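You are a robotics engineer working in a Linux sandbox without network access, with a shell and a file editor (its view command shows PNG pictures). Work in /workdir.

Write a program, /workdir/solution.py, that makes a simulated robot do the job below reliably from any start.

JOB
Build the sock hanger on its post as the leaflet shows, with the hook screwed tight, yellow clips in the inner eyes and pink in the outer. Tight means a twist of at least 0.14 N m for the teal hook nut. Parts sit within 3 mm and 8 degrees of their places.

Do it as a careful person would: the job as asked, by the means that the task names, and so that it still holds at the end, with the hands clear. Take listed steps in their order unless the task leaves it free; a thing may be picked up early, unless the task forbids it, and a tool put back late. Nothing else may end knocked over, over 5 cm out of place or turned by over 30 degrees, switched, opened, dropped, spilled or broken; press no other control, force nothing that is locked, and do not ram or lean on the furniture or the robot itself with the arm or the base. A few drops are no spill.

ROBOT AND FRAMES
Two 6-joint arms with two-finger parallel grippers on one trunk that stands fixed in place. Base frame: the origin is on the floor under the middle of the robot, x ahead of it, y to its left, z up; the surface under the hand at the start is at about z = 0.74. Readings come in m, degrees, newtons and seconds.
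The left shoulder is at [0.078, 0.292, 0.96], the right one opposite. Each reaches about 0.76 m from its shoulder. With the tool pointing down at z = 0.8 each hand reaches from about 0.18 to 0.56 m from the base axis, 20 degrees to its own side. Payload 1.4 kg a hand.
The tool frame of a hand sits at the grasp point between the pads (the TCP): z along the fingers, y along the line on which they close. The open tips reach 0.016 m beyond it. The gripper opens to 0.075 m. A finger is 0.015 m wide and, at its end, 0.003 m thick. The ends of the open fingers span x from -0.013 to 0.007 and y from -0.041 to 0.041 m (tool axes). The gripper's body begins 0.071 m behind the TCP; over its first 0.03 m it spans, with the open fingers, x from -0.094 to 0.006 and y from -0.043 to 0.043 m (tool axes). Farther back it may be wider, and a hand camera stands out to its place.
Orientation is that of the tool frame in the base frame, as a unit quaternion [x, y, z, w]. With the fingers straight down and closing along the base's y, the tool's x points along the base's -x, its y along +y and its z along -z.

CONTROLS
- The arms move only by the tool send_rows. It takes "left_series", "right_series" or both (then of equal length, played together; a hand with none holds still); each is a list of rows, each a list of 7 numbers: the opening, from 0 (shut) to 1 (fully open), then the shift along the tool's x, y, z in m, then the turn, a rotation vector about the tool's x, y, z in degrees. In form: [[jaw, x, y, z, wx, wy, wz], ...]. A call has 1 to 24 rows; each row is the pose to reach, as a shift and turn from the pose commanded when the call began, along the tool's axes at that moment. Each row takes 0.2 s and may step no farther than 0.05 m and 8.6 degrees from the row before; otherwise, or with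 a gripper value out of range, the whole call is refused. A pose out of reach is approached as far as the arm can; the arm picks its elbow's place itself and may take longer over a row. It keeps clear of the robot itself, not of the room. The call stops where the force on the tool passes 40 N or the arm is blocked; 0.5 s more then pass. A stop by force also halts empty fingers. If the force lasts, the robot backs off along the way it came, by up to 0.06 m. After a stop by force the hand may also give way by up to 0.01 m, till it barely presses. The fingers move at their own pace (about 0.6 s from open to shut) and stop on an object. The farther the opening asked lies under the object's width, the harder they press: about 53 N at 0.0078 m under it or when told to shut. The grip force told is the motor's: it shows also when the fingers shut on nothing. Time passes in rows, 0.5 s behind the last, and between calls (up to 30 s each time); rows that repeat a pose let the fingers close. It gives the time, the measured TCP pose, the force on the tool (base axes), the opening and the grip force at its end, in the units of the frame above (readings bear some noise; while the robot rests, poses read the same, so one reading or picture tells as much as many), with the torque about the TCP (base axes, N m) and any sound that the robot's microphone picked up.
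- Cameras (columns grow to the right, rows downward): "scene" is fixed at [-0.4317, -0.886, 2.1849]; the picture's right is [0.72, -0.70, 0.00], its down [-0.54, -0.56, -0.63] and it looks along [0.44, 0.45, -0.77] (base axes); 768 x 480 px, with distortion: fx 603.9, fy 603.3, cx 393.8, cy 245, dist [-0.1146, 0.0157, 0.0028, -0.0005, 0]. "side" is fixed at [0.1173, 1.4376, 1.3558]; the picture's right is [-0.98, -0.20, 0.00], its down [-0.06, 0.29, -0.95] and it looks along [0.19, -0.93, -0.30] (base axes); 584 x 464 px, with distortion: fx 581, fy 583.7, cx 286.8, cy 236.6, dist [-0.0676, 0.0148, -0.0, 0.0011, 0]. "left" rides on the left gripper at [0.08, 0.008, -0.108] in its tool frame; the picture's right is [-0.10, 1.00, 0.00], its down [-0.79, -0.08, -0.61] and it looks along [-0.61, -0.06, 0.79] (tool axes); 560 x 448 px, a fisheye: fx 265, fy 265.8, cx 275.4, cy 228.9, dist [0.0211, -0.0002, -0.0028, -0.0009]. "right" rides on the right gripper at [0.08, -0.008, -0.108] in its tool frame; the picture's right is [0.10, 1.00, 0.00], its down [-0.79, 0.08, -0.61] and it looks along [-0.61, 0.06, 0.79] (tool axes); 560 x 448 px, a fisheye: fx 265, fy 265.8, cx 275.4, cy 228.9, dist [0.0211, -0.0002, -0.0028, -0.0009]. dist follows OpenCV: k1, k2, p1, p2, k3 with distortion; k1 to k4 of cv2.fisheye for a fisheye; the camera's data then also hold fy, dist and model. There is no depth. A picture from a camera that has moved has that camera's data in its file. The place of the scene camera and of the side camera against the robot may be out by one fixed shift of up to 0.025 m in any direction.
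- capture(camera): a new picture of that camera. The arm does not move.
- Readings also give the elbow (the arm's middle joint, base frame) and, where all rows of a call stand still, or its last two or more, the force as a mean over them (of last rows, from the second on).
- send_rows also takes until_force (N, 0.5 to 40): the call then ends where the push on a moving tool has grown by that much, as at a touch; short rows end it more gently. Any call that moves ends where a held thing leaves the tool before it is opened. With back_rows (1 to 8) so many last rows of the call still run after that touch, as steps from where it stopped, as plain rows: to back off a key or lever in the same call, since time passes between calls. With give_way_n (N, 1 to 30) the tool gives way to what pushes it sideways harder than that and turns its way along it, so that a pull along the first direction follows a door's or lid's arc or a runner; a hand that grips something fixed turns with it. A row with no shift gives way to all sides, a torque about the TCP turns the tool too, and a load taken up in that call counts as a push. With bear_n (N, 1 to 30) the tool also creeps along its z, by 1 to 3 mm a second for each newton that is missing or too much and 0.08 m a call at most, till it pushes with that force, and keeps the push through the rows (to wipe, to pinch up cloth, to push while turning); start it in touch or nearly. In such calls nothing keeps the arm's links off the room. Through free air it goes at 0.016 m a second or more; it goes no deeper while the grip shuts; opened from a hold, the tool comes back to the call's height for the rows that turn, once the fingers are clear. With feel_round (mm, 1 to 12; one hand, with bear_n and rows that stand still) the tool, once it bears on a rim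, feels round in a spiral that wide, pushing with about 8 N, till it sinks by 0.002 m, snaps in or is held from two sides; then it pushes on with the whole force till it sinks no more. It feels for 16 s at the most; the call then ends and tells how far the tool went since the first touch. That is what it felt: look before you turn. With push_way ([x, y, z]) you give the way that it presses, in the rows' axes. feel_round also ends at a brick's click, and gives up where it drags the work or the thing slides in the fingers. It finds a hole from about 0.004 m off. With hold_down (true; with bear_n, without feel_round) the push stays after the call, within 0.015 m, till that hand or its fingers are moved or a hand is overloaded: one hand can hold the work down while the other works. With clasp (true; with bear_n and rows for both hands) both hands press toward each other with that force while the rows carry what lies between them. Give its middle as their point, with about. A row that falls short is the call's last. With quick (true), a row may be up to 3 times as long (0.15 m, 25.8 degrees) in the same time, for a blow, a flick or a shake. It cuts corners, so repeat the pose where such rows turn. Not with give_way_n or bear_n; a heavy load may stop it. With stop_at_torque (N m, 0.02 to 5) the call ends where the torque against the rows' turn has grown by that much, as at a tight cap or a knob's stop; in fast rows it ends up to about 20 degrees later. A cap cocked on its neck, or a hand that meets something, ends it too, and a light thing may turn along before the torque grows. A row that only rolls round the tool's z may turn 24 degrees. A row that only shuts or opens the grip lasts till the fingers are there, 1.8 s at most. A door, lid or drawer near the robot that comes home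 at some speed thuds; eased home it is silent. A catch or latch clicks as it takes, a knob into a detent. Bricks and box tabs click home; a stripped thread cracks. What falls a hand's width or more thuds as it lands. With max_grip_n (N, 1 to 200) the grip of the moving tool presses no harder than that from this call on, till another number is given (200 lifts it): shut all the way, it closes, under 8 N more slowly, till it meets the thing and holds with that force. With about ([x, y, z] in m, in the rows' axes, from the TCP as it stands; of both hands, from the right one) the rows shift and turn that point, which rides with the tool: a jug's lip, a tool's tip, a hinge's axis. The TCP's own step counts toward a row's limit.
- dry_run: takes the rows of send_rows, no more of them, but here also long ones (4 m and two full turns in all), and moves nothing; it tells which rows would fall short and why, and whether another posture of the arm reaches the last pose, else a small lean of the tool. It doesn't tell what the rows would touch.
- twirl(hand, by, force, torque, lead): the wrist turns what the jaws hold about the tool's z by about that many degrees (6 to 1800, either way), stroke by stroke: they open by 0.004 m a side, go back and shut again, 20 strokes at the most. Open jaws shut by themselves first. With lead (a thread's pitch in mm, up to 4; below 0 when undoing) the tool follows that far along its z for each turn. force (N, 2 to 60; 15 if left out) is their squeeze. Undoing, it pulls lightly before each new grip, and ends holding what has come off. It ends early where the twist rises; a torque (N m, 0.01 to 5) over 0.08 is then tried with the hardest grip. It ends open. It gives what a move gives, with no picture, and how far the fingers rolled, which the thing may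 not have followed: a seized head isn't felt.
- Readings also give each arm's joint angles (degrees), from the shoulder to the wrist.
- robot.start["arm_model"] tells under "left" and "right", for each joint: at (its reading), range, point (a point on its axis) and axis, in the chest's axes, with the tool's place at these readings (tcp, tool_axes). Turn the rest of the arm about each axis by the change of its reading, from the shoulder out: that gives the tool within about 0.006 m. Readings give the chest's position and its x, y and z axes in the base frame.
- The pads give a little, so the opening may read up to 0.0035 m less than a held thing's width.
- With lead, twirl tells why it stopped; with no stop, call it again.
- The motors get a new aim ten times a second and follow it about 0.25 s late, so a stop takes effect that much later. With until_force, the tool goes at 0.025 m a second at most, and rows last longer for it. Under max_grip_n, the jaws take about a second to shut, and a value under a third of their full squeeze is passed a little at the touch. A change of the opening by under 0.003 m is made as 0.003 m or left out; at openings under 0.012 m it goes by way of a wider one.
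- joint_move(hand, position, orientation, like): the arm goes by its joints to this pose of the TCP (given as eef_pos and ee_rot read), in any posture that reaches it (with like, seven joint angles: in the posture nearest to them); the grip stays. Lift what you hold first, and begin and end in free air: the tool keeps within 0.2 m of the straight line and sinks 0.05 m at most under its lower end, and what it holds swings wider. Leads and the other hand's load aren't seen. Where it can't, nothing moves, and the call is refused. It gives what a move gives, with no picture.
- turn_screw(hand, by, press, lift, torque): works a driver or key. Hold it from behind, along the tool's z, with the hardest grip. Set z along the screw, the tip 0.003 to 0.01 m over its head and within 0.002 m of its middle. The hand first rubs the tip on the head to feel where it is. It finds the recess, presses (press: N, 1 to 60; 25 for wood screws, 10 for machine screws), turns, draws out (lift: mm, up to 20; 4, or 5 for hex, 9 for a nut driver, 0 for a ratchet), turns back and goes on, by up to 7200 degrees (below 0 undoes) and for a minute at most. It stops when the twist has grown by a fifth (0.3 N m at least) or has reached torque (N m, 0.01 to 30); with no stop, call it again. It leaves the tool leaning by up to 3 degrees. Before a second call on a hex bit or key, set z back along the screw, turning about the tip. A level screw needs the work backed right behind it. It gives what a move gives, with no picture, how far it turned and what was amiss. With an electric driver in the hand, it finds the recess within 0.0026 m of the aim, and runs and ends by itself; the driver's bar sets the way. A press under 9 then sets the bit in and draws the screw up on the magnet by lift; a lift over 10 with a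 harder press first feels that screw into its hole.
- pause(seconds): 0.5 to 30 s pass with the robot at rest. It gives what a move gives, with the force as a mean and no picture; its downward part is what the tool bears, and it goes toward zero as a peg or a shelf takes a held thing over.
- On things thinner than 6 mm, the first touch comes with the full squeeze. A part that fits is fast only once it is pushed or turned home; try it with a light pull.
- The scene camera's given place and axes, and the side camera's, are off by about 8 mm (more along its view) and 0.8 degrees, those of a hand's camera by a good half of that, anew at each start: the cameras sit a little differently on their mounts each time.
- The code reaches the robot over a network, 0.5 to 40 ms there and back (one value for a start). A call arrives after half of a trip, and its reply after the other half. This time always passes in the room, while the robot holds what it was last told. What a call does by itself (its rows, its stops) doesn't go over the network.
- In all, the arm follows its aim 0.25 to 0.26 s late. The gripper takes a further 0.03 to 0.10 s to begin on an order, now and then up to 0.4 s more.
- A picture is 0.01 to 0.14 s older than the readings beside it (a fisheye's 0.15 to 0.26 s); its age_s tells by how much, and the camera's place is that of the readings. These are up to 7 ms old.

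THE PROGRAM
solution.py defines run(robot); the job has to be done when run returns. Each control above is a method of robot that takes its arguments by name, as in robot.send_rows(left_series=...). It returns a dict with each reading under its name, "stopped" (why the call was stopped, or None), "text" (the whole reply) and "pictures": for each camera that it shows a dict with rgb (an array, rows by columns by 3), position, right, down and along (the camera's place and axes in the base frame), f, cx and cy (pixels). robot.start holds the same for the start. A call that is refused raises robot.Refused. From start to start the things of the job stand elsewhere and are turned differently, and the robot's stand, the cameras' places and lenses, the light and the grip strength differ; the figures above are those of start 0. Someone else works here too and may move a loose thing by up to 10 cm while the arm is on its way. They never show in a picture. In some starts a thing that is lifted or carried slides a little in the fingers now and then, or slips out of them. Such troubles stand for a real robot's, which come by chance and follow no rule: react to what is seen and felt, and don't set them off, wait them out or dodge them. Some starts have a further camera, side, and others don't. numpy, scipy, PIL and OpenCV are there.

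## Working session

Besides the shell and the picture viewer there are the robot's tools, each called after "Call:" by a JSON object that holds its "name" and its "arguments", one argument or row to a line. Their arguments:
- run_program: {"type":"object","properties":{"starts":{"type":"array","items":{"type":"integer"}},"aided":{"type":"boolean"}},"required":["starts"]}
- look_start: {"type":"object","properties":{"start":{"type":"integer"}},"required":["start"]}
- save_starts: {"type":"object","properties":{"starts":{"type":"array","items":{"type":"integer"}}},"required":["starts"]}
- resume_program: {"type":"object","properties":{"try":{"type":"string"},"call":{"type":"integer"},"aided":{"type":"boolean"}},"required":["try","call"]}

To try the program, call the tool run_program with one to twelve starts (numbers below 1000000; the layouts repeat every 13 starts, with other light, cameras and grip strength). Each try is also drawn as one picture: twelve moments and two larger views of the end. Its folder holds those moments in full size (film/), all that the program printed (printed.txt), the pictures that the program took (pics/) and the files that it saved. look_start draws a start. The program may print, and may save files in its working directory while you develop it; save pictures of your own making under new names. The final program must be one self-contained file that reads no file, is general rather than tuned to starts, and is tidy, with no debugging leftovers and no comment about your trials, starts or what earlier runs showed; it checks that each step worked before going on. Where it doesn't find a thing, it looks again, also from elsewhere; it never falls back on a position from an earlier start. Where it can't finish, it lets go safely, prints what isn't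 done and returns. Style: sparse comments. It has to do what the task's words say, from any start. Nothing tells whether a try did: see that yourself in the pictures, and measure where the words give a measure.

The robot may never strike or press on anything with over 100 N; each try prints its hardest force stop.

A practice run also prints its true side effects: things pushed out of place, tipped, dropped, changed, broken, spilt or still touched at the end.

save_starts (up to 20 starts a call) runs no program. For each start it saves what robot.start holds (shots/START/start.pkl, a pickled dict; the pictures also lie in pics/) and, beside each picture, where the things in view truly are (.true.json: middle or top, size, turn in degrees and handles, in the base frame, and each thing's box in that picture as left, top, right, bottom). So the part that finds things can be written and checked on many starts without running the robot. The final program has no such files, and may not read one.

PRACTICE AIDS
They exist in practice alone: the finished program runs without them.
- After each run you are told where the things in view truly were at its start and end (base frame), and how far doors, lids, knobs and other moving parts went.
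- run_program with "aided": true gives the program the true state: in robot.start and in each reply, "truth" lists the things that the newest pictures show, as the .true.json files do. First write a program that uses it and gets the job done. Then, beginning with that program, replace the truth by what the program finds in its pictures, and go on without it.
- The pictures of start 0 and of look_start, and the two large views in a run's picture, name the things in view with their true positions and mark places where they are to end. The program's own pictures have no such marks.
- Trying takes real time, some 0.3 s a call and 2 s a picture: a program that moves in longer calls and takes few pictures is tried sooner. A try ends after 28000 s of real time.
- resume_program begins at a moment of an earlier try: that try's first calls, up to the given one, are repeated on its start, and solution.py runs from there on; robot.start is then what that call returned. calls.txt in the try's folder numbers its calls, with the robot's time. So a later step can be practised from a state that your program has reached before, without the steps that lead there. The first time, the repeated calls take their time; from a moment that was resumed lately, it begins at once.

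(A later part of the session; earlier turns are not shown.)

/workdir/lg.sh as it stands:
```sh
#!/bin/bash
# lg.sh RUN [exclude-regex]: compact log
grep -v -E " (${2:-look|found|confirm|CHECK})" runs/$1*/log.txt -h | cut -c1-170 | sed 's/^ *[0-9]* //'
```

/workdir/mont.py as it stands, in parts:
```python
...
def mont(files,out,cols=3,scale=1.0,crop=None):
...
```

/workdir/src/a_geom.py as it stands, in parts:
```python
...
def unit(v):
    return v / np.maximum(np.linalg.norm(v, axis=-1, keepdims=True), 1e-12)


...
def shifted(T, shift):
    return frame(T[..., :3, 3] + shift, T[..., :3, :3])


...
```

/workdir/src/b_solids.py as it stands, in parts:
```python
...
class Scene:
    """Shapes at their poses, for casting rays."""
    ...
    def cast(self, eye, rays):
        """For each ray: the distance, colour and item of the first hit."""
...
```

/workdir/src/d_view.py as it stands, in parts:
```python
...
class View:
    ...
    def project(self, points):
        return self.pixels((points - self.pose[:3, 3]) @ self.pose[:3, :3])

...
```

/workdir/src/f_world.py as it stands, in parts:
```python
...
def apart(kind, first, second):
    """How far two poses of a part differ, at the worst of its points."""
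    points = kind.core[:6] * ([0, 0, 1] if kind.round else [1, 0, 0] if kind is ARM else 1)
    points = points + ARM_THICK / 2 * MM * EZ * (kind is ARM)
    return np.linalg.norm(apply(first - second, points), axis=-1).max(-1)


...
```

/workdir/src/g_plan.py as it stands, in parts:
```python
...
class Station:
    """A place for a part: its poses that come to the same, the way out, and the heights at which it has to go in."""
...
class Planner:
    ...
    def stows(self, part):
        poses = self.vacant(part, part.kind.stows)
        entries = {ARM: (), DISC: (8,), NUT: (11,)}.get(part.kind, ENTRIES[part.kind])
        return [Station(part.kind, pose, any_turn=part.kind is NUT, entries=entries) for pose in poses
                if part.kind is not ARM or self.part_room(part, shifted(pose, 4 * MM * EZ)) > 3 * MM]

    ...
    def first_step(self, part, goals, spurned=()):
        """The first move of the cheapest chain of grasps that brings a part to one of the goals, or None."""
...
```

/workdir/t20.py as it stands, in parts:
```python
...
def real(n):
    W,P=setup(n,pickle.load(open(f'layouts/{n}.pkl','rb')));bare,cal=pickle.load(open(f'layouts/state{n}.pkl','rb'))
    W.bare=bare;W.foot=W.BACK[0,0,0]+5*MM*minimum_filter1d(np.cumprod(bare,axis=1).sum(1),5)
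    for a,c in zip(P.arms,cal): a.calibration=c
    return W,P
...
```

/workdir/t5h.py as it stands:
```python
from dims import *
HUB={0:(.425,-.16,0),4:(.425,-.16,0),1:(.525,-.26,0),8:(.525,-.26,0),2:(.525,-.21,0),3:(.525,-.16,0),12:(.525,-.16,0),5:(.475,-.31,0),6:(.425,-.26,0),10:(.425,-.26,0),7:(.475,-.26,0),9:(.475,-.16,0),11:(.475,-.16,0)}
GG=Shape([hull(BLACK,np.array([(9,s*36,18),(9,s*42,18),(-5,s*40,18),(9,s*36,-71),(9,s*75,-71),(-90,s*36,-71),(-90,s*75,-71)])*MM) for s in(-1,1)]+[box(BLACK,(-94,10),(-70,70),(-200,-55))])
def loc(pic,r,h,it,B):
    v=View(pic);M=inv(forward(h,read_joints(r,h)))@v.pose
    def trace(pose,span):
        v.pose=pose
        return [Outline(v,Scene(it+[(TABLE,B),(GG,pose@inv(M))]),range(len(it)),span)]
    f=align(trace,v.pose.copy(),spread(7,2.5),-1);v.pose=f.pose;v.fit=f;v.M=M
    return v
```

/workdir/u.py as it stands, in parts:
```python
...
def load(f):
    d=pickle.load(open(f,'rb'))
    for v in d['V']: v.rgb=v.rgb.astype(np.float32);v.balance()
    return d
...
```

View /workdir/start0/pics/000_right.png

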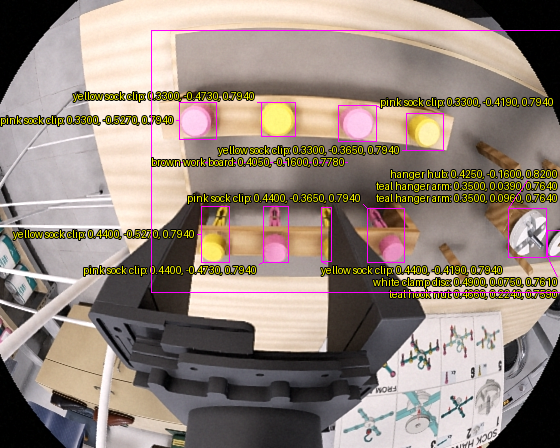

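```bash
cd /workdir; ./lg.sh 021 | head -90; ls runs/021_start0 runs/021_start0/film; cat mock.py; cat u.py; cat vw.py
```

```text
c354 t600 screw right 13.392497753751096 14.999999999999998 21.814863466129967
c356 t602    TRUTH [  0.   0. 876.] yaw 114.0 tilt 0 mine-true [ 0.2  0.  -0.9]
c358 t604    TRUTH [  0.   0. 876.] yaw 114.0 tilt 0 mine-true [-0.  -0.2 -0.2]
c361 t610   twist 54 [-4.  5.  8.] 0.00 0.9
c362 t614   twist -6 [-2.  1.  7.] -0.01 0.8
c363 t617 STOPPED stopped in row 12 (right hand): the force on the tool passed its limit at 40 N (the readings are from after the stop); the commanded pose is now th
c364 t618   twist -55 [-7.  1.  5.] -0.01 -0.0
c365 t619   twist -62 [4. 8. 8.] 0.00 0.9
c366 t620   twist -69 [-2.  9. 10.] 0.02 1.3
c367 t621   twist -76 [-7.  8. 12.] 0.04 1.5
c371 t628    TRUTH [  0.   0. 875.] yaw -73.0 tilt 0 mine-true [ 0.2 -0.6  0.1]
c374 t633 STOPPED stopped in row 4 (right hand): the torque grew by the amount asked; the commanded pose is now the measured one
c375 t634   twist 93 [-4. -8. -2.] 0.04 0.0
c376 t635   twist 86 [-3. -9. 18.] 0.09 1.9
c377 t636   twist 79 [  5. -18.  24.] 0.14 2.1
c378 t637   twist 72 [-1. -7. 31.] 0.20 2.2
c379 t638   twist 65 [-7. -4. 28.] 0.16 2.5
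c380 t640   twist 58 [-2. -7. 31.] 0.19 2.9
c381 t641   twist 51 [-19.  -2.  46.] 0.34 3.3
c384 t643    TRUTH [  0.   0. 875.] yaw -123.0 tilt 0 mine-true [ 0.1  0.1 -0.8]
c385 t645 True [  0.2   0.1 834.8] z[-0. -0.  1.] x[0.55 0.84 0.  ] [('arm', -136.0), ('arm', 133.0), ('arm', -47.0), ('arm', 44.0), ('nut', -123.0), ('hub', -93.0)]
c390 t652    TRUTH [-54.  59. 822.] yaw 133.0 tilt 0 mine-true [-0.9  0.8 -0.4]
c390 t652    TRUTH [ 54. -59. 822.] yaw -47.0 tilt 0 mine-true [ 1.4  0.  -0.7]
c390 t652    TRUTH [-58. -54. 822.] yaw -136.0 tilt 0 mine-true [-0.4 -1.4 -0.4]
c390 t652    TRUTH [ 58.  55. 822.] yaw 44.0 tilt 0 mine-true [ 0.5  0.7 -0.5]
c390 t652 STEP yellow clip right at [ -93. -206.  835.] tilt 1 head -20 [-54.5 -51.6 826.6] z[-0. -0.  1.] x[-0.72 -0.69 -0.  ] 7.713088128068261
c397 t665 grip 20.2 of 21.6 miss [-0.4  0.3  0.3]
c399 t668    TRUTH [ -94. -205.  866.] yaw -88.0 tilt 0 mine-true [ 1.9 -1.  -2.2]
c399 t668 at [-55. -50. 845.] tilt 0 head 89
c402 t675    TRUTH [-57. -50. 878.] yaw 20.0 tilt 1 mine-true [ 0.3  0.6 -2.1]
c404 t677    TRUTH [-55. -52. 868.] yaw 21.0 tilt 1 mine-true [ 0.7  1.3 -3.5]
c404 t677 line [ 0.1  0.9 -1.3] [0.1 0.1 0.3]
c406 t679    TRUTH [-55. -52. 820.] yaw 20.0 tilt 1 mine-true [ 0.6  0.8 -3.7]
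c406 t679 line [ 0.   0.4 -1.1] [-0.2 -0.2 -0.2]
c408 t680    TRUTH [-55. -52. 805.] yaw 21.0 tilt 1 mine-true [ 0.7  1.1 -3. ]
c408 t680 down -1.5 [ 0.2  0.6 -1.3  0.2 -0.1  0.3] [0.5 1.2 0.7]
c410 t682    TRUTH [-55. -52. 802.] yaw 21.0 tilt 0 mine-true [ 0.5  0.9 -3.1]
c410 t682 down -6 [-0.1  0.3 -4.5  0.3 -0.1  0.2] [-0.1  0.1  2.2]
c413 t686 ['stops so far: 1, the hardest at 40 N']
c414 t686    TRUTH [-53. -52. 798.] yaw 21.0 tilt 1 mine-true [ 1.   0.5 -2.6]
c414 t686 bear 10 [ 2.1 -0.  -7.9  0.3 -0.9  0.2]
c416 t690 ['stops so far: 1, the hardest at 40 N']
c417 t690    TRUTH [-51. -53. 797.] yaw 21.0 tilt 1 mine-true [ 0.2  0.6 -3.5]
c417 t690 bear 25 [ 3.1 -1.  -9.8  0.3 -1.5  0.2]
c420 t692    TRUTH [-51. -53. 804.] yaw 22.0 tilt 0 mine-true [ 0.7  2.6 -8.4]
c420 t692 [-50.2 -50.2 818.8] z[0.01 0.01 1.  ] x[-0.97 -0.25  0.01]
runs/021_start0:
calls.txt
cp
film
film.png
log.txt
moves.pkl
pics
printed.txt
replies.txt
solution.py
views

runs/021_start0/film:
00_416s.png
01_440s.png
02_465s.png
03_493s.png
04_521s.png
05_548s.png
06_548s.png
07_577s.png
08_610s.png
09_643s.png
10_679s.png
11_693s.png
"""Own crude stand-in for the robot: kinematics with errors, flat rendering, attach/drop. For catching code errors only."""
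import sys,os,pickle,time,runpy;sys.path.insert(0,'/workdir/src')
from e_arm import *
from t5h import HUB as HUBS
class Refused(Exception): pass
def kinds(): return {k.name:k for k in [ARM,DISC,NUT]+CLIPS}
def nominal():
    P=[['hanger arm',frame(np.array([-135,199+57*k,759])*MM)] for k in range(4)]+[['clamp disc',frame(np.array([65,235,757])*MM)],['hook nut',frame([.05,.39,.749])@spin(EZ,1.)@NUT.rests[0]]]
    return P+[[CLIPS[(i+k)%2].name,frame(np.array([x,y,DECK])*MM)@spin(EZ,math.pi/2)] for i,x in enumerate(RACKS) for k,y in enumerate(RACK_HOLES)]
class Mock:
    Refused=Refused
    def __init__(s,n,parts=None):
        s.rng=r=np.random.default_rng(n);st=pickle.load(open(f'/workdir/shots/{n%13}/start.pkl','rb'));s.pic0=st['pictures'];s.B=frame(HUBS[n%13]);s.t=0;s.calls=0
        f=f'/workdir/layouts/{n%13}.pkl';K=kinds()
        s.parts=[[K[a],T] for a,T in (parts or (pickle.load(open(f,'rb')) if os.path.exists(f) else nominal()))]
        s.q={h:read_joints(st,h) for h in HANDS};s.cmd={h:forward(h,s.q[h]) for h in HANDS};s.w={h:.075 for h in HANDS};s.held={h:None for h in HANDS}
        s.off={h:r.normal(0,2*DEG,6)*[.5,.5,1,1,1,1] for h in HANDS};s.M0={h:inv(s.cmd[h])@View(st['pictures'][h]).pose for h in HANDS}
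        s.M={h:nudged(s.M0[h],r.multivariate_normal(np.zeros(6),spread(3,.25))) for h in HANDS};s.worst=0
        s.start=s.reply();s.start['pictures']={h:s.shot(h) for h in HANDS}
    def tool(s,h): return inv(s.B)@forward(h,s.q[h]+s.off[h])
    def reply(s,stopped=None):
        d=dict(t=s.t,stopped=stopped,text='')
        for h in HANDS:
            q=s.q[h]*([-1,1,1,1,-1,-1] if h=='left' else 1)+[0,0,0,0,math.pi/2,0];T=forward(h,s.q[h])
            d.update({h+'_joint angles':np.insert(q/DEG,2,0).round(1),h+'_eef_pos':T[:3,3].round(4),h+'_width':s.w[h],h+'_contact_force':[0,0,0],h+'_mean force':[0,0,0],h+'_torque':[0,0,0],h+'_grip_force':50*(s.held[h] is not None)})
        return d
    def shot(s,h):
        p=dict(s.pic0[h]);v=View(p);v.mount=s.M[h];v.width=s.w[h];v.pose=s.tool(h)@v.mount
        d,c,_=v.render(FIXED+[(k.shape,T) for k,T in s.parts],STEP)
        p['rgb']=np.clip(cv2.GaussianBlur(PAINT[c]*(d>0)[...,None],(0,0),.6*STEP)+s.rng.normal(0,1.5,c.shape+(3,)),0,255).astype(np.uint8)
        C=forward(h,s.q[h])@s.M0[h];p.update(position=C[:3,3],right=C[:3,0],down=C[:3,1],along=C[:3,2]);return p
    def capture(s,camera): s.calls+=1;return dict(pictures={camera:s.shot(camera)})
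    def joint_move(s,hand,position,orientation,like): s.calls+=1;s.cmd[hand]=frame(position,Rotation.from_quat(orientation).as_matrix());return s.reply()
    def pause(s,seconds): s.t+=seconds;return s.reply()
    def gap(s,pts,skip): return min([sh.distance(apply(inv(T),pts)).min() for sh,T in FIXED+[(p[0].shape,p[1]) for p in s.parts if p is not skip]])
    def jaws(s,h,w):
        T=s.tool(h)
        if s.held[h] is not None and w>s.w[h]+.002:
            p=s.held[h][0];s.held[h]=None
            for _ in range(400):
                if s.gap(apply(shifted(p[1],-.0005*EZ),p[0].skin),p)<-.0004: break
                p[1]=shifted(p[1],-.0005*EZ)
        if s.held[h] is None:
            for p in s.parts:
                e=apply(inv(T)@p[1],p[0].shape.edges[:,0]);e=e[(e[:,2]<.016)&(e[:,2]>-.05)&(e[:,0]<.007)&(e[:,0]>-.020+e[:,2])&(abs(e[:,1])<s.w[h]/2+.001)]
                if len(e) and np.ptp(e[:,1])>w:
                    p[1]=shifted(p[1],-T[:3,1]*(e[:,1].max()+e[:,1].min())/2);s.held[h]=(p,inv(T)@p[1]);w=np.ptp(e[:,1]);break
            s.w[h]=w
    def send_rows(s,left_series=None,right_series=None,**kw):
        h,rows=('left',left_series) if left_series else ('right',right_series);s.calls+=1
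        if not 0<len(rows)<=24: raise Refused('rows')
        T0=last=s.cmd[h];stopped=None
        for r in rows:
            T=T0@frame(r[1:4],rot(np.radians(r[4:])));g=gap(T,last);last=T
            if np.linalg.norm(g[:3])>.05 or np.linalg.norm(g[3:])>8.6*DEG: raise Refused('step')
        for r in rows:
            T=T0@frame(r[1:4],rot(np.radians(r[4:])));c=inverse(h,T);s.t+=.2
            if slack(c)<-2.5*DEG: print('MOCK limit',h,(c/DEG).round())
            q0=s.q[h];lag=FRICTION_LAG+s.rng.normal(0,.06*DEG,6);s.q[h]=np.clip(q0,c-lag,c+lag);s.cmd[h]=T;s.jaws(h,r[0]*.075)
            tool=s.tool(h);p=s.held[h] and s.held[h][0]
            if p: p[1]=tool@s.held[h][1]
            pts=np.concatenate([apply(F,sh.edges[::3,0]) for sh,F in gripper_items(tool,s.w[h])[:2]]+([apply(p[1],p[0].skin)] if p else []))
            d=s.gap(pts,p)
            if d<-.0012: print('MOCK hit %.1f'%(d/MM),h,(tool[:3,3]/MM).round(),p and p[0].name);s.worst=min(s.worst,d)
        s.t+=.5;return s.reply(stopped)
STEP=1
if __name__=='__main__':
    os.makedirs('/tmp/mock',exist_ok=True);os.chdir('/tmp/mock');t=time.time();m=Mock(int(sys.argv[1]))
    runpy.run_path(sys.argv[2] if len(sys.argv)>2 else '/workdir/solution.py')['run'](m)
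    print('mock: sim %.0f s, %d calls, real %.0f s'%(m.t,m.calls,time.time()-t))
import sys; sys.path.insert(0,'/workdir/src')
from f_world import *
import pickle,glob,time
from mont import mont
np.set_printoptions(precision=2,suppress=True,linewidth=170)
U=np.r_[[MM]*3,[DEG]*3]
def load(f):
    d=pickle.load(open(f,'rb'))
    for v in d['V']: v.rgb=v.rgb.astype(np.float32);v.balance()
    return d
def show(T): return '%s z%s x%s'%((T[:3,3]/MM).round(1),T[:3,2].round(2),T[:3,0].round(2))
def overlay(v,items,idx=None,scale=2,around=None,size=120):
    sc=Scene(items+gripper_items(v.tool,v.width));o=Outline(v,sc,range(len(items)) if idx is None else idx,3,3000)
    im=cv2.resize(np.uint8(v.rgb[...,::-1]),None,fx=scale,fy=scale,interpolation=cv2.INTER_CUBIC)
    for p in o.pixels: cv2.circle(im,tuple(int(round(x)) for x in (p+.5)*scale-.5),0 if scale<4 else 1,(0,0,255),-1)
    if around is not None:
        c=(v.project(around)*scale).astype(int);s=size*scale//2;im=np.pad(im,((s,s),(s,s),(0,0)))
        c=np.clip(c,0,[im.shape[1]-2*s,im.shape[0]-2*s]);im=im[c[1]:c[1]+2*s,c[0]:c[0]+2*s]
    return im
"""vw.py RUN idx... : last views with the world's overlay from the newest checkpoint"""
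from u import *
R=glob.glob('/workdir/runs/%s*'%sys.argv[1])[0];fs=sorted(glob.glob(R+'/views/*.pkl'));ims=[]
sc=float(sys.argv[2])
for i in sys.argv[3:]:
    v=pickle.load(open(fs[int(i)],'rb'));im=v.rgb[40:340,110:450,::-1]
    ims.append(cv2.resize(np.ascontiguousarray(im),None,fx=sc,fy=sc,interpolation=cv2.INTER_CUBIC))
mont(ims,'/workdir/v/a.png',min(len(ims),int(1400/340/sc)),1)
```

```bash
cd /workdir; ls runs; ls runs/001*/pics | head -40; ls v pics | head -60; python3 - <<'E'
import json
d=json.load(open('/workdir/shots/0/pics/000_right.true.json'))
print(json.dumps(d)[:2500])
E
```

```text
002_start2
004_start0
005_start10
005_start2
005_start7
006_start1
006_start12
006_start4
006_start5
006_start6
006_start9
007_start10
007_start7
008_start10
008_start7
009_start1
009_start2
009_start3
009_start4
010_start1
010_start2
010_start3
010_start4
011_start1
011_start11
011_start2
011_start3
011_start4
011_start5
011_start6
011_start8
011_start9
012_start0
013_start0
014_start0
015_start0
016_start0
017_start0
018_start0
019_start0
020_start0
021_start0
pics:

v:
a.png
all.txt
b.png
left.png
right.png
scene.png
side.png
{"time_s": 0.0, "things": [{"name": "teal hanger arm", "centre": [0.35, 0.21, 0.764], "size": [0.135, 0.026, 0.01], "yaw": 0.0, "tilt": 0, "foot_top_z": [0.759, 0.769]}, {"name": "yellow sock clip", "centre": [0.33, -0.365, 0.794], "size": [0.022, 0.022, 0.074], "yaw": -90.0, "tilt": 0, "foot_top_z": [0.757, 0.831], "box": [406, 113, 443, 150]}, {"name": "pink sock clip", "centre": [0.33, -0.419, 0.794], "size": [0.022, 0.022, 0.074], "yaw": -90.0, "tilt": 0, "foot_top_z": [0.757, 0.831], "box": [338, 105, 376, 141]}, {"name": "teal hanger arm", "centre": [0.35, 0.153, 0.764], "size": [0.135, 0.026, 0.01], "yaw": 0.0, "tilt": 0, "foot_top_z": [0.759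, 0.769]}, {"name": "yellow sock clip", "centre": [0.33, -0.473, 0.794], "size": [0.022, 0.022, 0.074], "yaw": -90.0, "tilt": 0, "foot_top_z": [0.757, 0.831], "box": [261, 102, 295, 136]}, {"name": "pink sock clip", "centre": [0.33, -0.527, 0.794], "size": [0.022, 0.022, 0.074], "yaw": -90.0, "tilt": 0, "foot_top_z": [0.757, 0.831], "box": [179, 102, 216, 139]}, {"name": "teal hanger arm", "centre": [0.35, 0.096, 0.764], "size": [0.135, 0.026, 0.01], "yaw": 0.0, "tilt": 0, "foot_top_z": [0.759, 0.769], "box": [576, 200, 581, 215]}, {"name": "yellow sock clip", "centre": [0.44, -0.419, 0.794], "size": [0.022, 0.022, 0.074], "yaw": -90.0, "tilt": 0, "foot_top_z": [0.757, 0.831], "box": [321, 207, 331, 261]}, {"name": "pink sock clip", "centre": [0.44, -0.365, 0.794], "size": [0.022, 0.022, 0.074], "yaw": -90.0, "tilt": 0, "foot_top_z": [0.757, 0.831], "box": [367, 208, 404, 262]}, {"name": "teal hanger arm", "centre": [0.35, 0.039, 0.764], "size": [0.135, 0.026, 0.01], "yaw": 0.0, "tilt": 0, "foot_top_z": [0.759, 0.769], "box": [561, 168, 581, 214]}, {"name": "yellow sock clip", "centre": [0.44, -0.527, 0.794], "size": [0.022, 0.022, 0.074], "yaw": -90.0, "tilt": 0, "foot_top_z": [0.757, 0.831], "box": [201, 206, 229, 262]}, {"name": "pink sock clip", "centre": [0.44, -0.473, 0.794], "size": [0.022, 0.022, 0.074], "yaw": -90.0, "tilt": 0, "foot_top_z": [0.757, 0.831], "box": [263, 206, 288, 262]}, {"name": "white clamp disc", "centre": [0.49, 0.075, 0.761], "size": [0.054, 0.057, 0.008], "yaw": -90.0, "tilt": 0, "foot_top_z": [0.757, 0.765], "box": [547, 230, 568, 256]}, {"name": "teal hook nut", "centre": [0.466, 0.224, 0.759], "size": [0.049, 0.028, 0.081], "yaw": 94.0, "tilt": 100, "foot_top_z": [0.737, 0.781], "box": [577, 236, 582, 245]}, {"name": "hanger hub", "centre":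 [0.425, -0.16, 0.82], "size": [0.058, ls: cannot access 'runs/001*/pics': No such file or directory
```

```bash
cd /workdir; grep -l . runs/002_start2/pics/*.png 2>/dev/null | wc -l; ls runs/002_start2/pics | head -30; ls runs/004_start0/pics | head -60; cat mont.py
```

```text
4
000_left.json
000_left.png
000_right.json
000_right.png
000_scene.json
000_scene.png
000_side.json
000_side.png
000_left.json
000_left.png
000_right.json
000_right.png
000_scene.json
000_scene.png
000_side.json
000_side.png
002_right.json
002_right.png
004_right.json
004_right.png
007_right.json
007_right.png
009_right.json
009_right.png
011_right.json
011_right.png
014_right.json
014_right.png
016_right.json
016_right.png
018_right.json
018_right.png
021_right.json
021_right.png
023_right.json
023_right.png
026_right.json
026_right.png
028_right.json
028_right.png
031_right.json
031_right.png
033_right.json
033_right.png
036_right.json
036_right.png
038_left.json
038_left.png
040_left.json
040_left.png
043_left.json
043_left.png
045_left.json
045_left.png
047_left.json
047_left.png
050_left.json
050_left.png
052_left.json
052_left.png
055_left.json
055_left.png
057_left.json
057_left.png
060_left.json
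060_left.png
import cv2,sys,glob,numpy as np,os
def mont(files,out,cols=3,scale=1.0,crop=None):
    ims=[]
    for f in files:
        im=cv2.imread(f) if isinstance(f,str) else f
        if crop: im=im[crop[1]:crop[3],crop[0]:crop[2]]
        im=cv2.resize(im,None,fx=scale,fy=scale,interpolation=cv2.INTER_CUBIC if scale>1 else cv2.INTER_AREA)
        if isinstance(f,str): cv2.putText(im,os.path.basename(f)[:-4],(4,16),0,.55,(0,0,255),2)
        ims.append(im)
    H=max(i.shape[0] for i in ims);W=max(i.shape[1] for i in ims)
    ims=[np.pad(i,((0,H-i.shape[0]),(0,W-i.shape[1]),(0,0))) for i in ims]
    while len(ims)%cols: ims.append(np.zeros_like(ims[0]))
    cv2.imwrite(out,np.vstack([np.hstack(ims[i:i+cols]) for i in range(0,len(ims),cols)]))
if __name__=='__main__':
    mont(sys.argv[3:],'/workdir/v/a.png',int(sys.argv[1]),float(sys.argv[2]))
```

```bash
cd /workdir; python3 - <<'E'
from u import *
# find the views that see the leaflet best, and rectify it
best=[]
for f in glob.glob('runs/01[12]*/views/*.pkl'):
    v=pickle.load(open(f,'rb'))
    p=np.array([[.26,0.02,.83]])
    px=v.project(p)[0];d=np.linalg.norm(p[0]-v.pose[:3,3])
    if 60<px[0]<500 and 30<px[1]<200: best.append((d,f,px))
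best.sort(key=lambda b:b[0])
print(best[:6])
fs=sorted(glob.glob('runs/004_start0/pics/*_*.png'))[4:]
mont(fs,'v/a.png',6,.4)
E
```

```text
[(np.float64(0.3936358843474634), 'runs/012_start0/views/002.pkl', array([303.55, 109.45]))]
```

View /workdir/v/a.png

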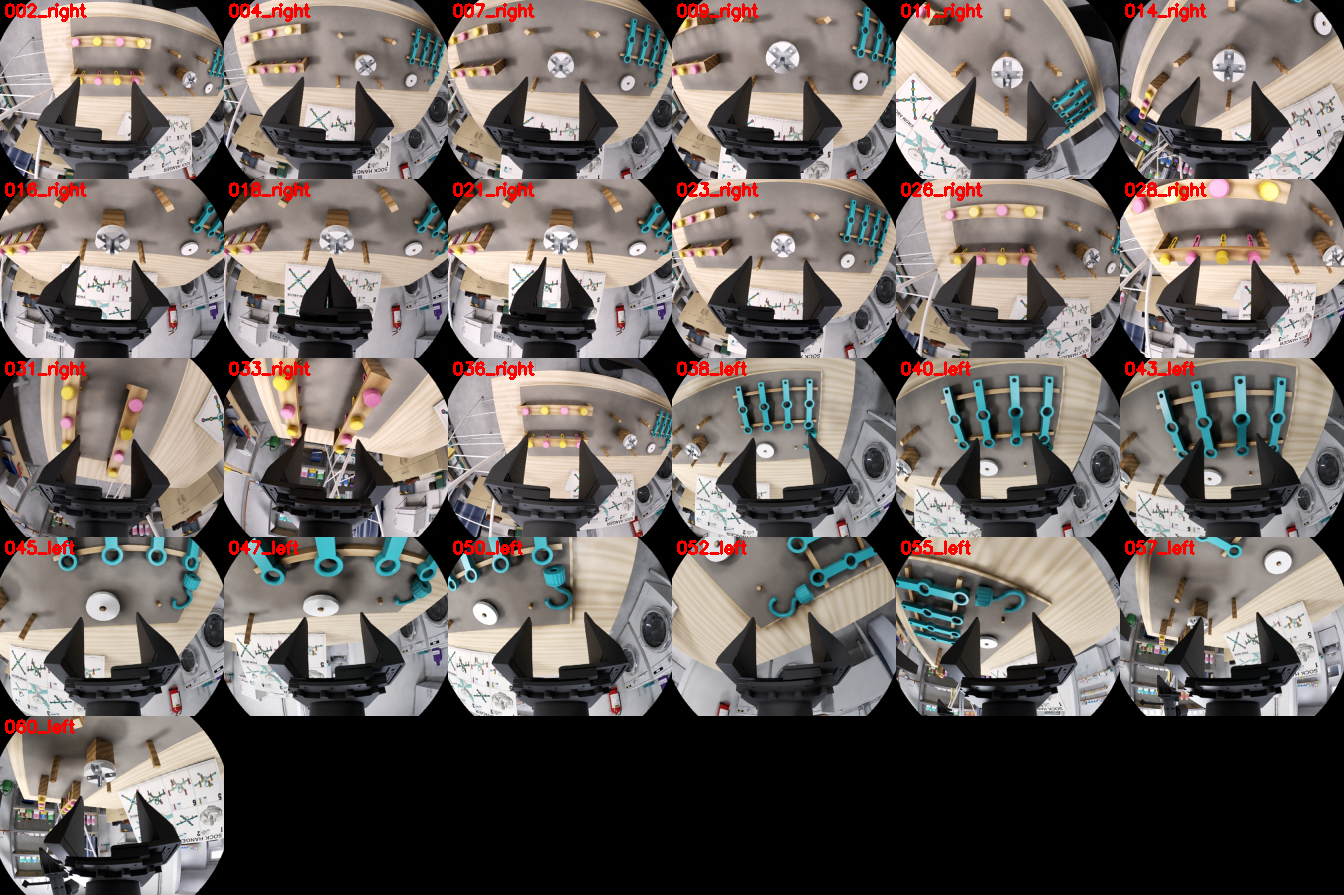

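```bash
cd /workdir; python3 - <<'E'
from u import *
def crop(f,x0,y0,x1,y1,s):
    im=cv2.imread(f)[y0:y1,x0:x1];return cv2.resize(cv2.rotate(im,cv2.ROTATE_180),None,fx=s,fy=s,interpolation=cv2.INTER_CUBIC)
mont([crop('runs/004_start0/pics/011_right.png',0,150,160,340,3.5),crop('runs/004_start0/pics/060_left.png',340,120,560,310,3.5)],'v/a.png',2,1)
E
```

```text
(no output)
```

View /workdir/v/a.png

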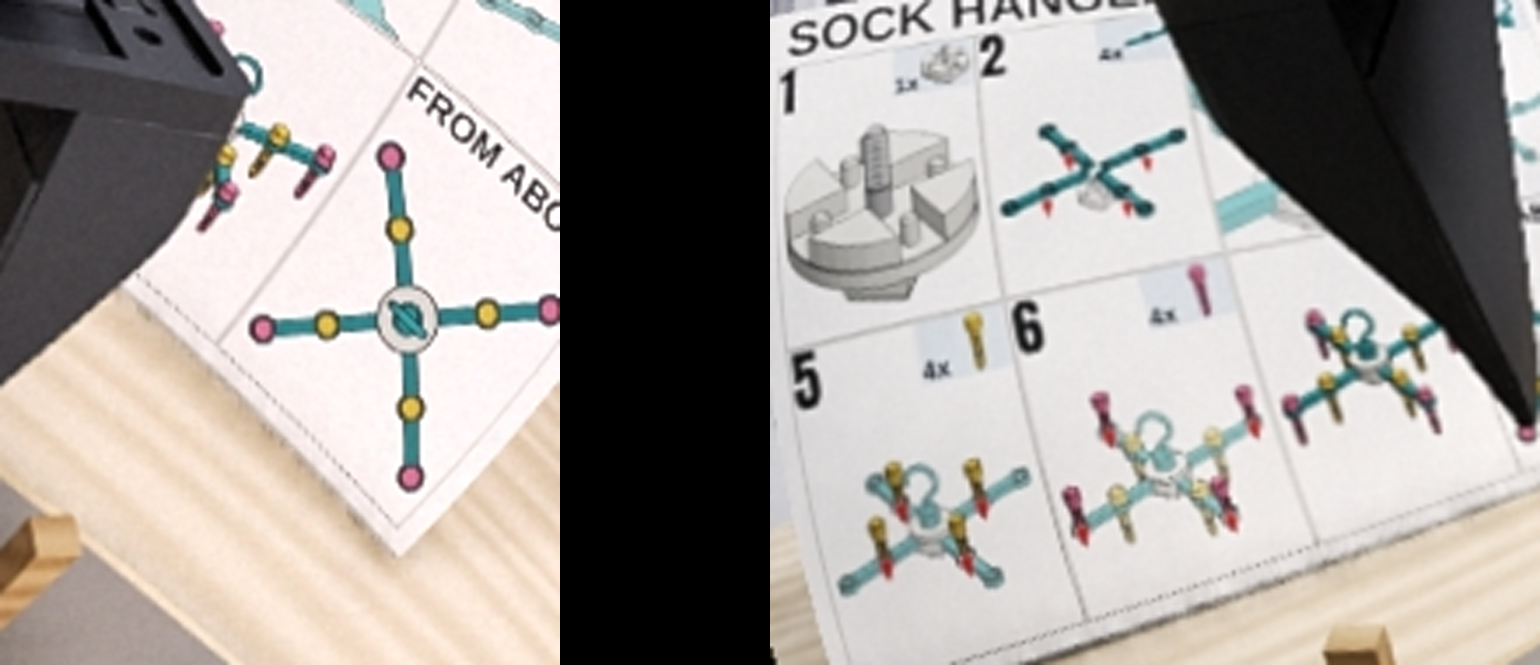

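```bash
cd /workdir; cat t20.py; echo ------; cat t21.py; echo -----; cat t17.py; ls layouts; cat t5h.py
```

```text
from t17 import *
def real(n):
    W,P=setup(n,pickle.load(open(f'layouts/{n}.pkl','rb')));bare,cal=pickle.load(open(f'layouts/state{n}.pkl','rb'))
    W.bare=bare;W.foot=W.BACK[0,0,0]+5*MM*minimum_filter1d(np.cumprod(bare,axis=1).sum(1),5)
    for a,c in zip(P.arms,cal): a.calibration=c
    return W,P
if __name__=='__main__':
  for n in map(int,sys.argv[2:]):
    W,P=real(n);print('layout',n)
    if 'c' in sys.argv[1]:
      for p in W.parts:
        if p.kind in CLIPS and apart(p.kind,p.kind.stows,p.pose).min()>.008: solve(W,P,p,P.stows(p))
    if 'n' in sys.argv[1]:
      for k in KINDS[:2]:
        for p,T in zip([p for p in W.parts if p.kind is k],PLACES[k]): p.pose=T
      p=[p for p in W.parts if p.kind is NUT][0];solve(W,P,p,[Station(NUT,shifted(PLACES[NUT][0],.009*EZ),any_turn=True)])
------
from t20 import *
rng=np.random.default_rng(0)
LIMITS[2,0]=22*DEG;LIMITS[3]=np.radians([-88,88])
def brute(W,P,p,N=60000):
    a=P.arms[1];T=p.pose;ax=math.atan2(T[1,2],T[0,2])
    z=rng.uniform(-57,11,N);r=np.where(z>-3,10.8,np.where(z>-12,8.2,5.5));sk=rng.uniform(-60,60,N)*DEG
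    pitch=rng.uniform(-30,75,N)*DEG;roll=rng.uniform(-35,35,N)*DEG
    R=tool_pose(np.zeros(3),ax+sk+np.pi*rng.integers(2,size=N),pitch,roll)
    w=(2*r/np.cos(sk)+12*abs(np.tan(sk))+6)*MM
    tips=np.stack([apply(R,[[x,0,16*MM]])[:,0]+s*R[:,:3,1]*w[:,None]/2 for x in(-.004,.007) for s in(-1,1)],1)
    c=apply(T,np.c_[0*z,0*z,z*MM]);mid=tips.mean(1)+R[:,:3,2]*-.003
    pos=c-mid;pos[:,2]=.7505-tips[...,2].min(1)+abs(np.sin(roll))*.003;R[:,:3,3]=pos
    ok=(abs(np.sin(roll))*w<(r*MM*1.1))&(w<.06)
    ok&=np.isfinite(stance_cost(a,R));i=np.nonzero(ok)[0]
    ok2=(apply(R[i],hand_cloud(w[i],HAND_CORNERS))[...,2]-HAND_CORNERS[:,4]).min(1)>.7495;i=i[ok2][:3000]
    room=np.concatenate([np.minimum(W.distance(apply(R[j],hand_cloud(w[j])),p,.012)-HAND[:,4],np.where(HAND[:,2]>.01,9,9)).__array__().min(1,initial=9,where=HAND[:,2]<.008) for j in np.array_split(i,10)])
    g=i[room>.001];out=''
    for lim in (10,25,40,60):
        k=g[abs(sk[g])<lim*DEG];out+=' <%d:%d'%(lim,len(k))
    if len(g):
        k=g[np.argmin(abs(sk[g]))];out+=' z%.0f sk%.0f p%.0f r%.0f'%(z[k],sk[k]/DEG,pitch[k]/DEG,roll[k]/DEG)
    print('  ',show(T)[:42],len(i),out)
for n in map(int,sys.argv[1:]):
    W,P=real(n);print(n);allp=W.parts
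    for p in allp:
        if p.kind in CLIPS and p.pose[2,2]<.5:
            W.parts=allp;brute(W,P,p)
            W.parts=[q for q in allp if q is p or q.pose[2,2]<.5];brute(W,P,p)
-----
import time;t=time.time()
from u import *
from g_plan import *
from t5h import HUB as HUBS
import mock
print(time.time()-t,{k.name:len(g.poses) for k,g in GRASPS.items()},len(HAND),len(HAND_CORNERS))
def desc(T):
    z=T[:3,2];return 'at %s tilt %.0f head %.0f'%((T[:3,3]/MM).round(),math.acos(min(1,-z[2]))/DEG,math.atan2(-T[0,1],T[1,1])/DEG)
def setup(n,parts):
    class R: start=pickle.load(open(f'shots/{n}/start.pkl','rb'))
    A=[Arm(R,h) for h in HANDS]
    for a in A: a.calibration=Calibration(a.hand,frame(HUBS[n]))
    W=World();W.foot=W.foot+.02;K=mock.kinds();W.parts=[Part(K[k],T,None) for k,T in parts]
    return W,Planner(W,A)
def solve(W,P,part,goals):
    for i in range(4):
        t=time.time();s=P.first_step(part,goals)
        if s is None: print('  ',part.kind.name,'NONE',show(part.pose));return False
        G=inv(part.pose)@s.tool;s.arm.held,s.arm.hold,s.arm.width=part,inv(G),s.width;T=P.best_pose(s.arm,s.target,s.opening);s.arm.held=None
        if T is None: print('no best pose');return False
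        print('  ',part.kind.name[:6],s.arm.hand[0],'c%.1f'%s.cost,'w%.0f/%.0f'%(s.width/MM,s.opening/MM),desc(s.tool),'slide' if s.source.slide.any() else '','->',desc(T@G),'GOAL' if s.target in goals else 'up%.1f'%T[2,2],'%.1fs'%(time.time()-t))
        part.pose=T
        if s.target in goals: return True
if __name__=='__main__':
  for n in map(int,sys.argv[1:]):
    f=f'/tmp/parts{n}.pkl';W,P=setup(n,pickle.load(open(f,'rb')) if n in(1,2,4) else mock.nominal());print('layout',n)
    for p in W.parts:
        if p.kind in CLIPS and apart(p.kind,p.kind.stows,p.pose).min()>.008: solve(W,P,p,P.stows(p))
    for k in KINDS:
        for p in sorted([p for p in W.parts if p.kind is k],key=lambda p:p.pose[1,3])[:4 if k is ARM else 1]:
            solve(W,P,p,[Station(k,T if k is not NUT else shifted(T,.009*EZ),any_turn=k is NUT) for T in P.vacant(p,PLACES[k])])
1.pkl
11.pkl
2.pkl
3.pkl
4.pkl
5.pkl
6.pkl
8.pkl
9.pkl
state1.pkl
state11.pkl
state2.pkl
state3.pkl
state4.pkl
state5.pkl
state6.pkl
state8.pkl
state9.pkl
from dims import *
HUB={0:(.425,-.16,0),4:(.425,-.16,0),1:(.525,-.26,0),8:(.525,-.26,0),2:(.525,-.21,0),3:(.525,-.16,0),12:(.525,-.16,0),5:(.475,-.31,0),6:(.425,-.26,0),10:(.425,-.26,0),7:(.475,-.26,0),9:(.475,-.16,0),11:(.475,-.16,0)}
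GG=Shape([hull(BLACK,np.array([(9,s*36,18),(9,s*42,18),(-5,s*40,18),(9,s*36,-71),(9,s*75,-71),(-90,s*36,-71),(-90,s*75,-71)])*MM) for s in(-1,1)]+[box(BLACK,(-94,10),(-70,70),(-200,-55))])
def loc(pic,r,h,it,B):
    v=View(pic);M=inv(forward(h,read_joints(r,h)))@v.pose
    def trace(pose,span):
        v.pose=pose
        return [Outline(v,Scene(it+[(TABLE,B),(GG,pose@inv(M))]),range(len(it)),span)]
    f=align(trace,v.pose.copy(),spread(7,2.5),-1);v.pose=f.pose;v.fit=f;v.M=M
    return v
```

```bash
cd /workdir; cat > t26.py <<'E'
from t20 import *
def top(W,marks=(),s=.8,box=(-190,190,-470,470)):
    xs=np.arange(box[1],box[0],-1/s);ys=np.arange(box[3],box[2],-1/s)
    P=np.stack(np.meshgrid(xs,ys,[760],indexing='ij'),-1).reshape(-1,3)*MM;eye=10*EZ
    it=[(BOARD,np.eye(4)),(HUB,np.eye(4)),(TABLE,np.eye(4))]
    d0,c0,_=Scene(it).cast(eye,unit(P-eye));im=PAINT[c0]
    d,c,_=Scene([p.item for p in W.parts]).cast(eye,unit(P-eye));m=np.isfinite(d);a=np.where(d<d0,1,.45)[m][:,None]
    im[m]=im[m]*(1-a)+PAINT[c[m]]*a;im=np.ascontiguousarray(np.uint8(im.reshape(len(xs),len(ys),3))[...,::-1])
    for p,t in marks: cv2.putText(im,t,(int((box[3]-p[1]/MM)*s),int((box[1]-p[0]/MM)*s)),0,.6,(0,0,255),2)
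    return im
if __name__=='__main__':
  ims=[]
  for n in (1,2,3,4,5,6,8,9,11):
    W,P=real(n);marks=[((.17,.46),str(n))]
    for p in W.parts:
        if p.kind in CLIPS and apart(p.kind,p.kind.stows,p.pose).min()>.008: s=P.first_step(p,P.stows(p))
        elif p.kind is NUT: s=P.first_step(p,[Station(NUT,shifted(PLACES[NUT][0],.009*EZ),any_turn=True)])
        else: continue
        marks.append((p.centre,'X' if s is None else '%.0f'%s.cost))
    ims.append(top(W,marks,.72))
  mont(ims,'v/a.png',2,1)
E
python3 t26.py
```

```text
2.8477206230163574 {'hanger arm': 305, 'clamp disc': 52, 'hook nut': 2481, 'yellow clip': 648, 'pink clip': 648} 640 30
```

View /workdir/v/a.png

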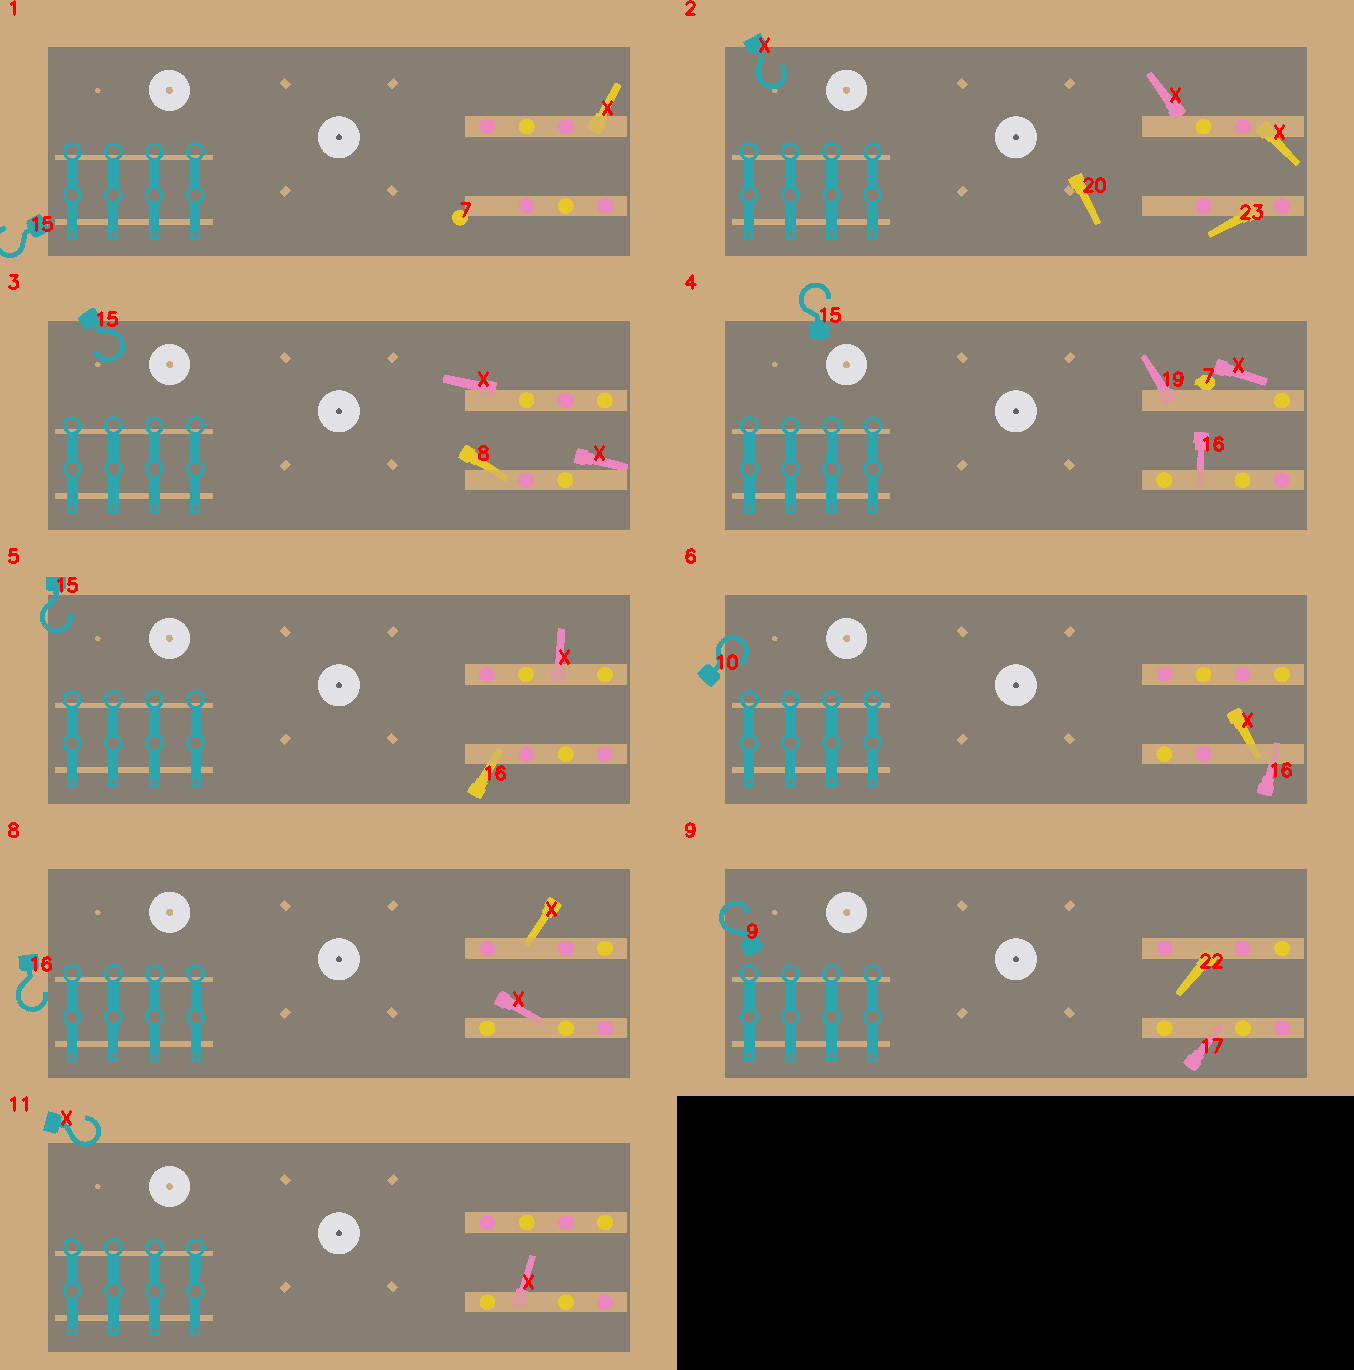

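```bash
cd /workdir; python3 - <<'E'
import re
t=open('runs/021_start0/replies.txt').read().split('--- ')[1:]
for b in t:
    n=int(b.split()[0])
    if 360<=n<=368:
        print(n,[l.strip()[:330] for l in b.split('\n') if re.match(r'\s*(stopped|right_(contact|eef|joint|width|torque|grip|mean))',l) or 'stopped in' in l])
E
./lg.sh 018 | grep -E "twist|screw" | head -70 | cut -c1-100
```

```text
360 ['right_eef_pos: [0.4297, -0.1488, 0.8903]', 'right_contact_force: [0.4, -0.1, 0.3]', 'right_mean force: [1.13, 0.05, -0.34]', 'right_torque: [-0.01, -0.02, 0.03]', 'right_width: 0.0065', 'right_grip_force: 53.3', 'right_joint angles: [21.8, 26.1, 0.0, 91.7, 59.0, 74.2, -96.5]']
361 ['right_eef_pos: [0.4282, -0.1535, 0.8907]', 'right_contact_force: [2.6, 0.9, 1.7]', 'right_torque: [-0.04, 0.05, 0.08]', 'right_width: 0.0065', 'right_grip_force: 52.8', 'right_joint angles: [21.7, 22.4, 0.0, 97.7, 43.7, 81.2, -36.1]']
362 ['right_eef_pos: [0.4239, -0.1537, 0.8898]', 'right_contact_force: [0.0, 0.1, 1.1]', 'right_torque: [-0.02, 0.01, 0.07]', 'right_width: 0.0065', 'right_grip_force: 53.1', 'right_joint angles: [22.1, 22.3, 0.0, 98.0, 43.0, 96.2, 22.4]']
363 ['right_eef_pos: [0.4216, -0.1516, 0.8889]', 'right_contact_force: [-0.4, -0.5, -0.5]', 'right_torque: [-0.05, 0.04, 0.0]', 'right_width: 0.0062', 'right_grip_force: 53.0', 'right_joint angles: [22.0, 25.3, 0.0, 93.3, 55.0, 103.4, 72.0]', 'stopped in row 12 (right hand): the force on the tool passed its limit at 40 N (the readings are from after the stop); the commanded pose is now the measured one']
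364 ['right_eef_pos: [0.4216, -0.1517, 0.8889]', 'right_contact_force: [0.5, 0.6, -0.1]', 'right_torque: [-0.07, 0.01, 0.05]', 'right_width: 0.0062', 'right_grip_force: 52.9', 'right_joint angles: [22.0, 25.3, 0.0, 93.3, 55.0, 103.5, 72.0]']
365 ['right_eef_pos: [0.4213, -0.1528, 0.8879]', 'right_contact_force: [-3.5, -1.6, -0.1]', 'right_torque: [0.04, 0.08, 0.08]', 'right_width: 0.0062', 'right_grip_force: 53.1', 'right_joint angles: [21.9, 25.4, 0.0, 93.2, 56.3, 103.8, 78.4]']
366 ['right_eef_pos: [0.4213, -0.1527, 0.8877]', 'right_contact_force: [-1.5, 0.0, 1.7]', 'right_torque: [-0.02, 0.09, 0.1]', 'right_width: 0.0062', 'right_grip_force: 52.7', 'right_joint angles: [21.8, 25.9, 0.0, 92.5, 58.2, 103.8, 85.2]']
367 ['right_eef_pos: [0.4207, -0.1517, 0.8878]', 'right_contact_force: [-2.6, -0.7, 0.1]', 'right_torque: [-0.07, 0.08, 0.12]', 'right_width: 0.0062', 'right_grip_force: 52.9', 'right_joint angles: [21.8, 26.6, 0.0, 91.5, 60.6, 103.6, 92.3]']
368 ['right_eef_pos: [0.421, -0.1511, 0.8882]', 'right_contact_force: [0.5, -0.2, 1.3]', 'right_torque: [-0.08, 0.05, 0.05]', 'right_width: 0.0062', 'right_grip_force: 53.5', 'right_joint angles: [21.9, 26.5, 0.0, 91.5, 60.4, 103.6, 92.2]']
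```

```bash
cd /workdir; python3 - <<'E'
import pickle
s=pickle.load(open('shots/0/start.pkl','rb'))
for h in ('left','right'):
    m=s['arm_model'][h]
    js=m['joints'] if isinstance(m,dict) and 'joints' in m else m
    print(h,[ (j['range']) for j in js] if isinstance(js,list) else js)
E
tail -c 1800 runs/021_start0/printed.txt; cp -r src /tmp/src_021
```

```text
left {'at': [24.79, 5.42, 0.0, 88.49, 85.53, 90.63, 24.54], 'range': [[-148.0, 173.0], [-88.0, 118.0], [0.0, 0.0], [2.0, 175.0], [-88.0, 88.0], [2.0, 178.0], [-118.0, 118.0]], 'point': [[0.06, 0.3, -0.0409], [0.0781, 0.2916, 0.0], [0.0781, 0.2916, 0.0], [0.1008, 0.2811, 0.2628], [0.3264, 0.1769, 0.306], [0.3629, 0.1601, 0.2324], [0.3276, 0.1769, 0.1967]], 'axis': [[0.0, 0.0, -1.0], [0.4193, 0.9079, 0.0], [0.0, 0.0, 0.0], [0.4193, 0.9079, 0.0], [0.4193, 0.9079, 0.0], [0.9078, -0.4193, 0.0098], [-0.0135, -0.0058, 0.9999]], 'slides': [False, False, False, False, False, False, False], 'tcp': [0.2853, 0.1778, 0.0651], 'tool_axes': [[-0.9999, 0.0043, -0.0135], [0.0042, 1.0, 0.0058], [0.0135, 0.0058, -0.9999]]}
right {'at': [-27.72, 29.53, 0.0, 88.62, 60.79, 90.84, -27.49], 'range': [[-148.0, 173.0], [-88.0, 118.0], [0.0, 0.0], [2.0, 175.0], [-88.0, 88.0], [2.0, 178.0], [-118.0, 118.0]], 'point': [[0.06, -0.3, -0.0409], [0.0777, -0.3093, 0.0], [0.0777, -0.3093, 0.0], [0.1929, -0.3698, 0.2297], [0.4092, -0.4835, 0.167], [0.4453, -0.5025, 0.0937], [0.4107, -0.4849, 0.0577]], 'axis': [[0.0, 0.0, 1.0], [0.4651, 0.8852, 0.0], [0.0, 0.0, 0.0], [0.4651, 0.8852, 0.0], [0.4651, 0.8852, 0.0], [-0.8851, 0.4651, -0.0184], [0.0094, -0.0215, -0.9997]], 'slides': [False, False, False, False, False, False, False], 'tcp': [0.368, -0.4875, -0.0737], 'tool_axes': [[-0.9999, 0.0041, -0.0095], [0.0043, 0.9998, -0.0215], [0.0094, -0.0215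, -0.9997]]}
```

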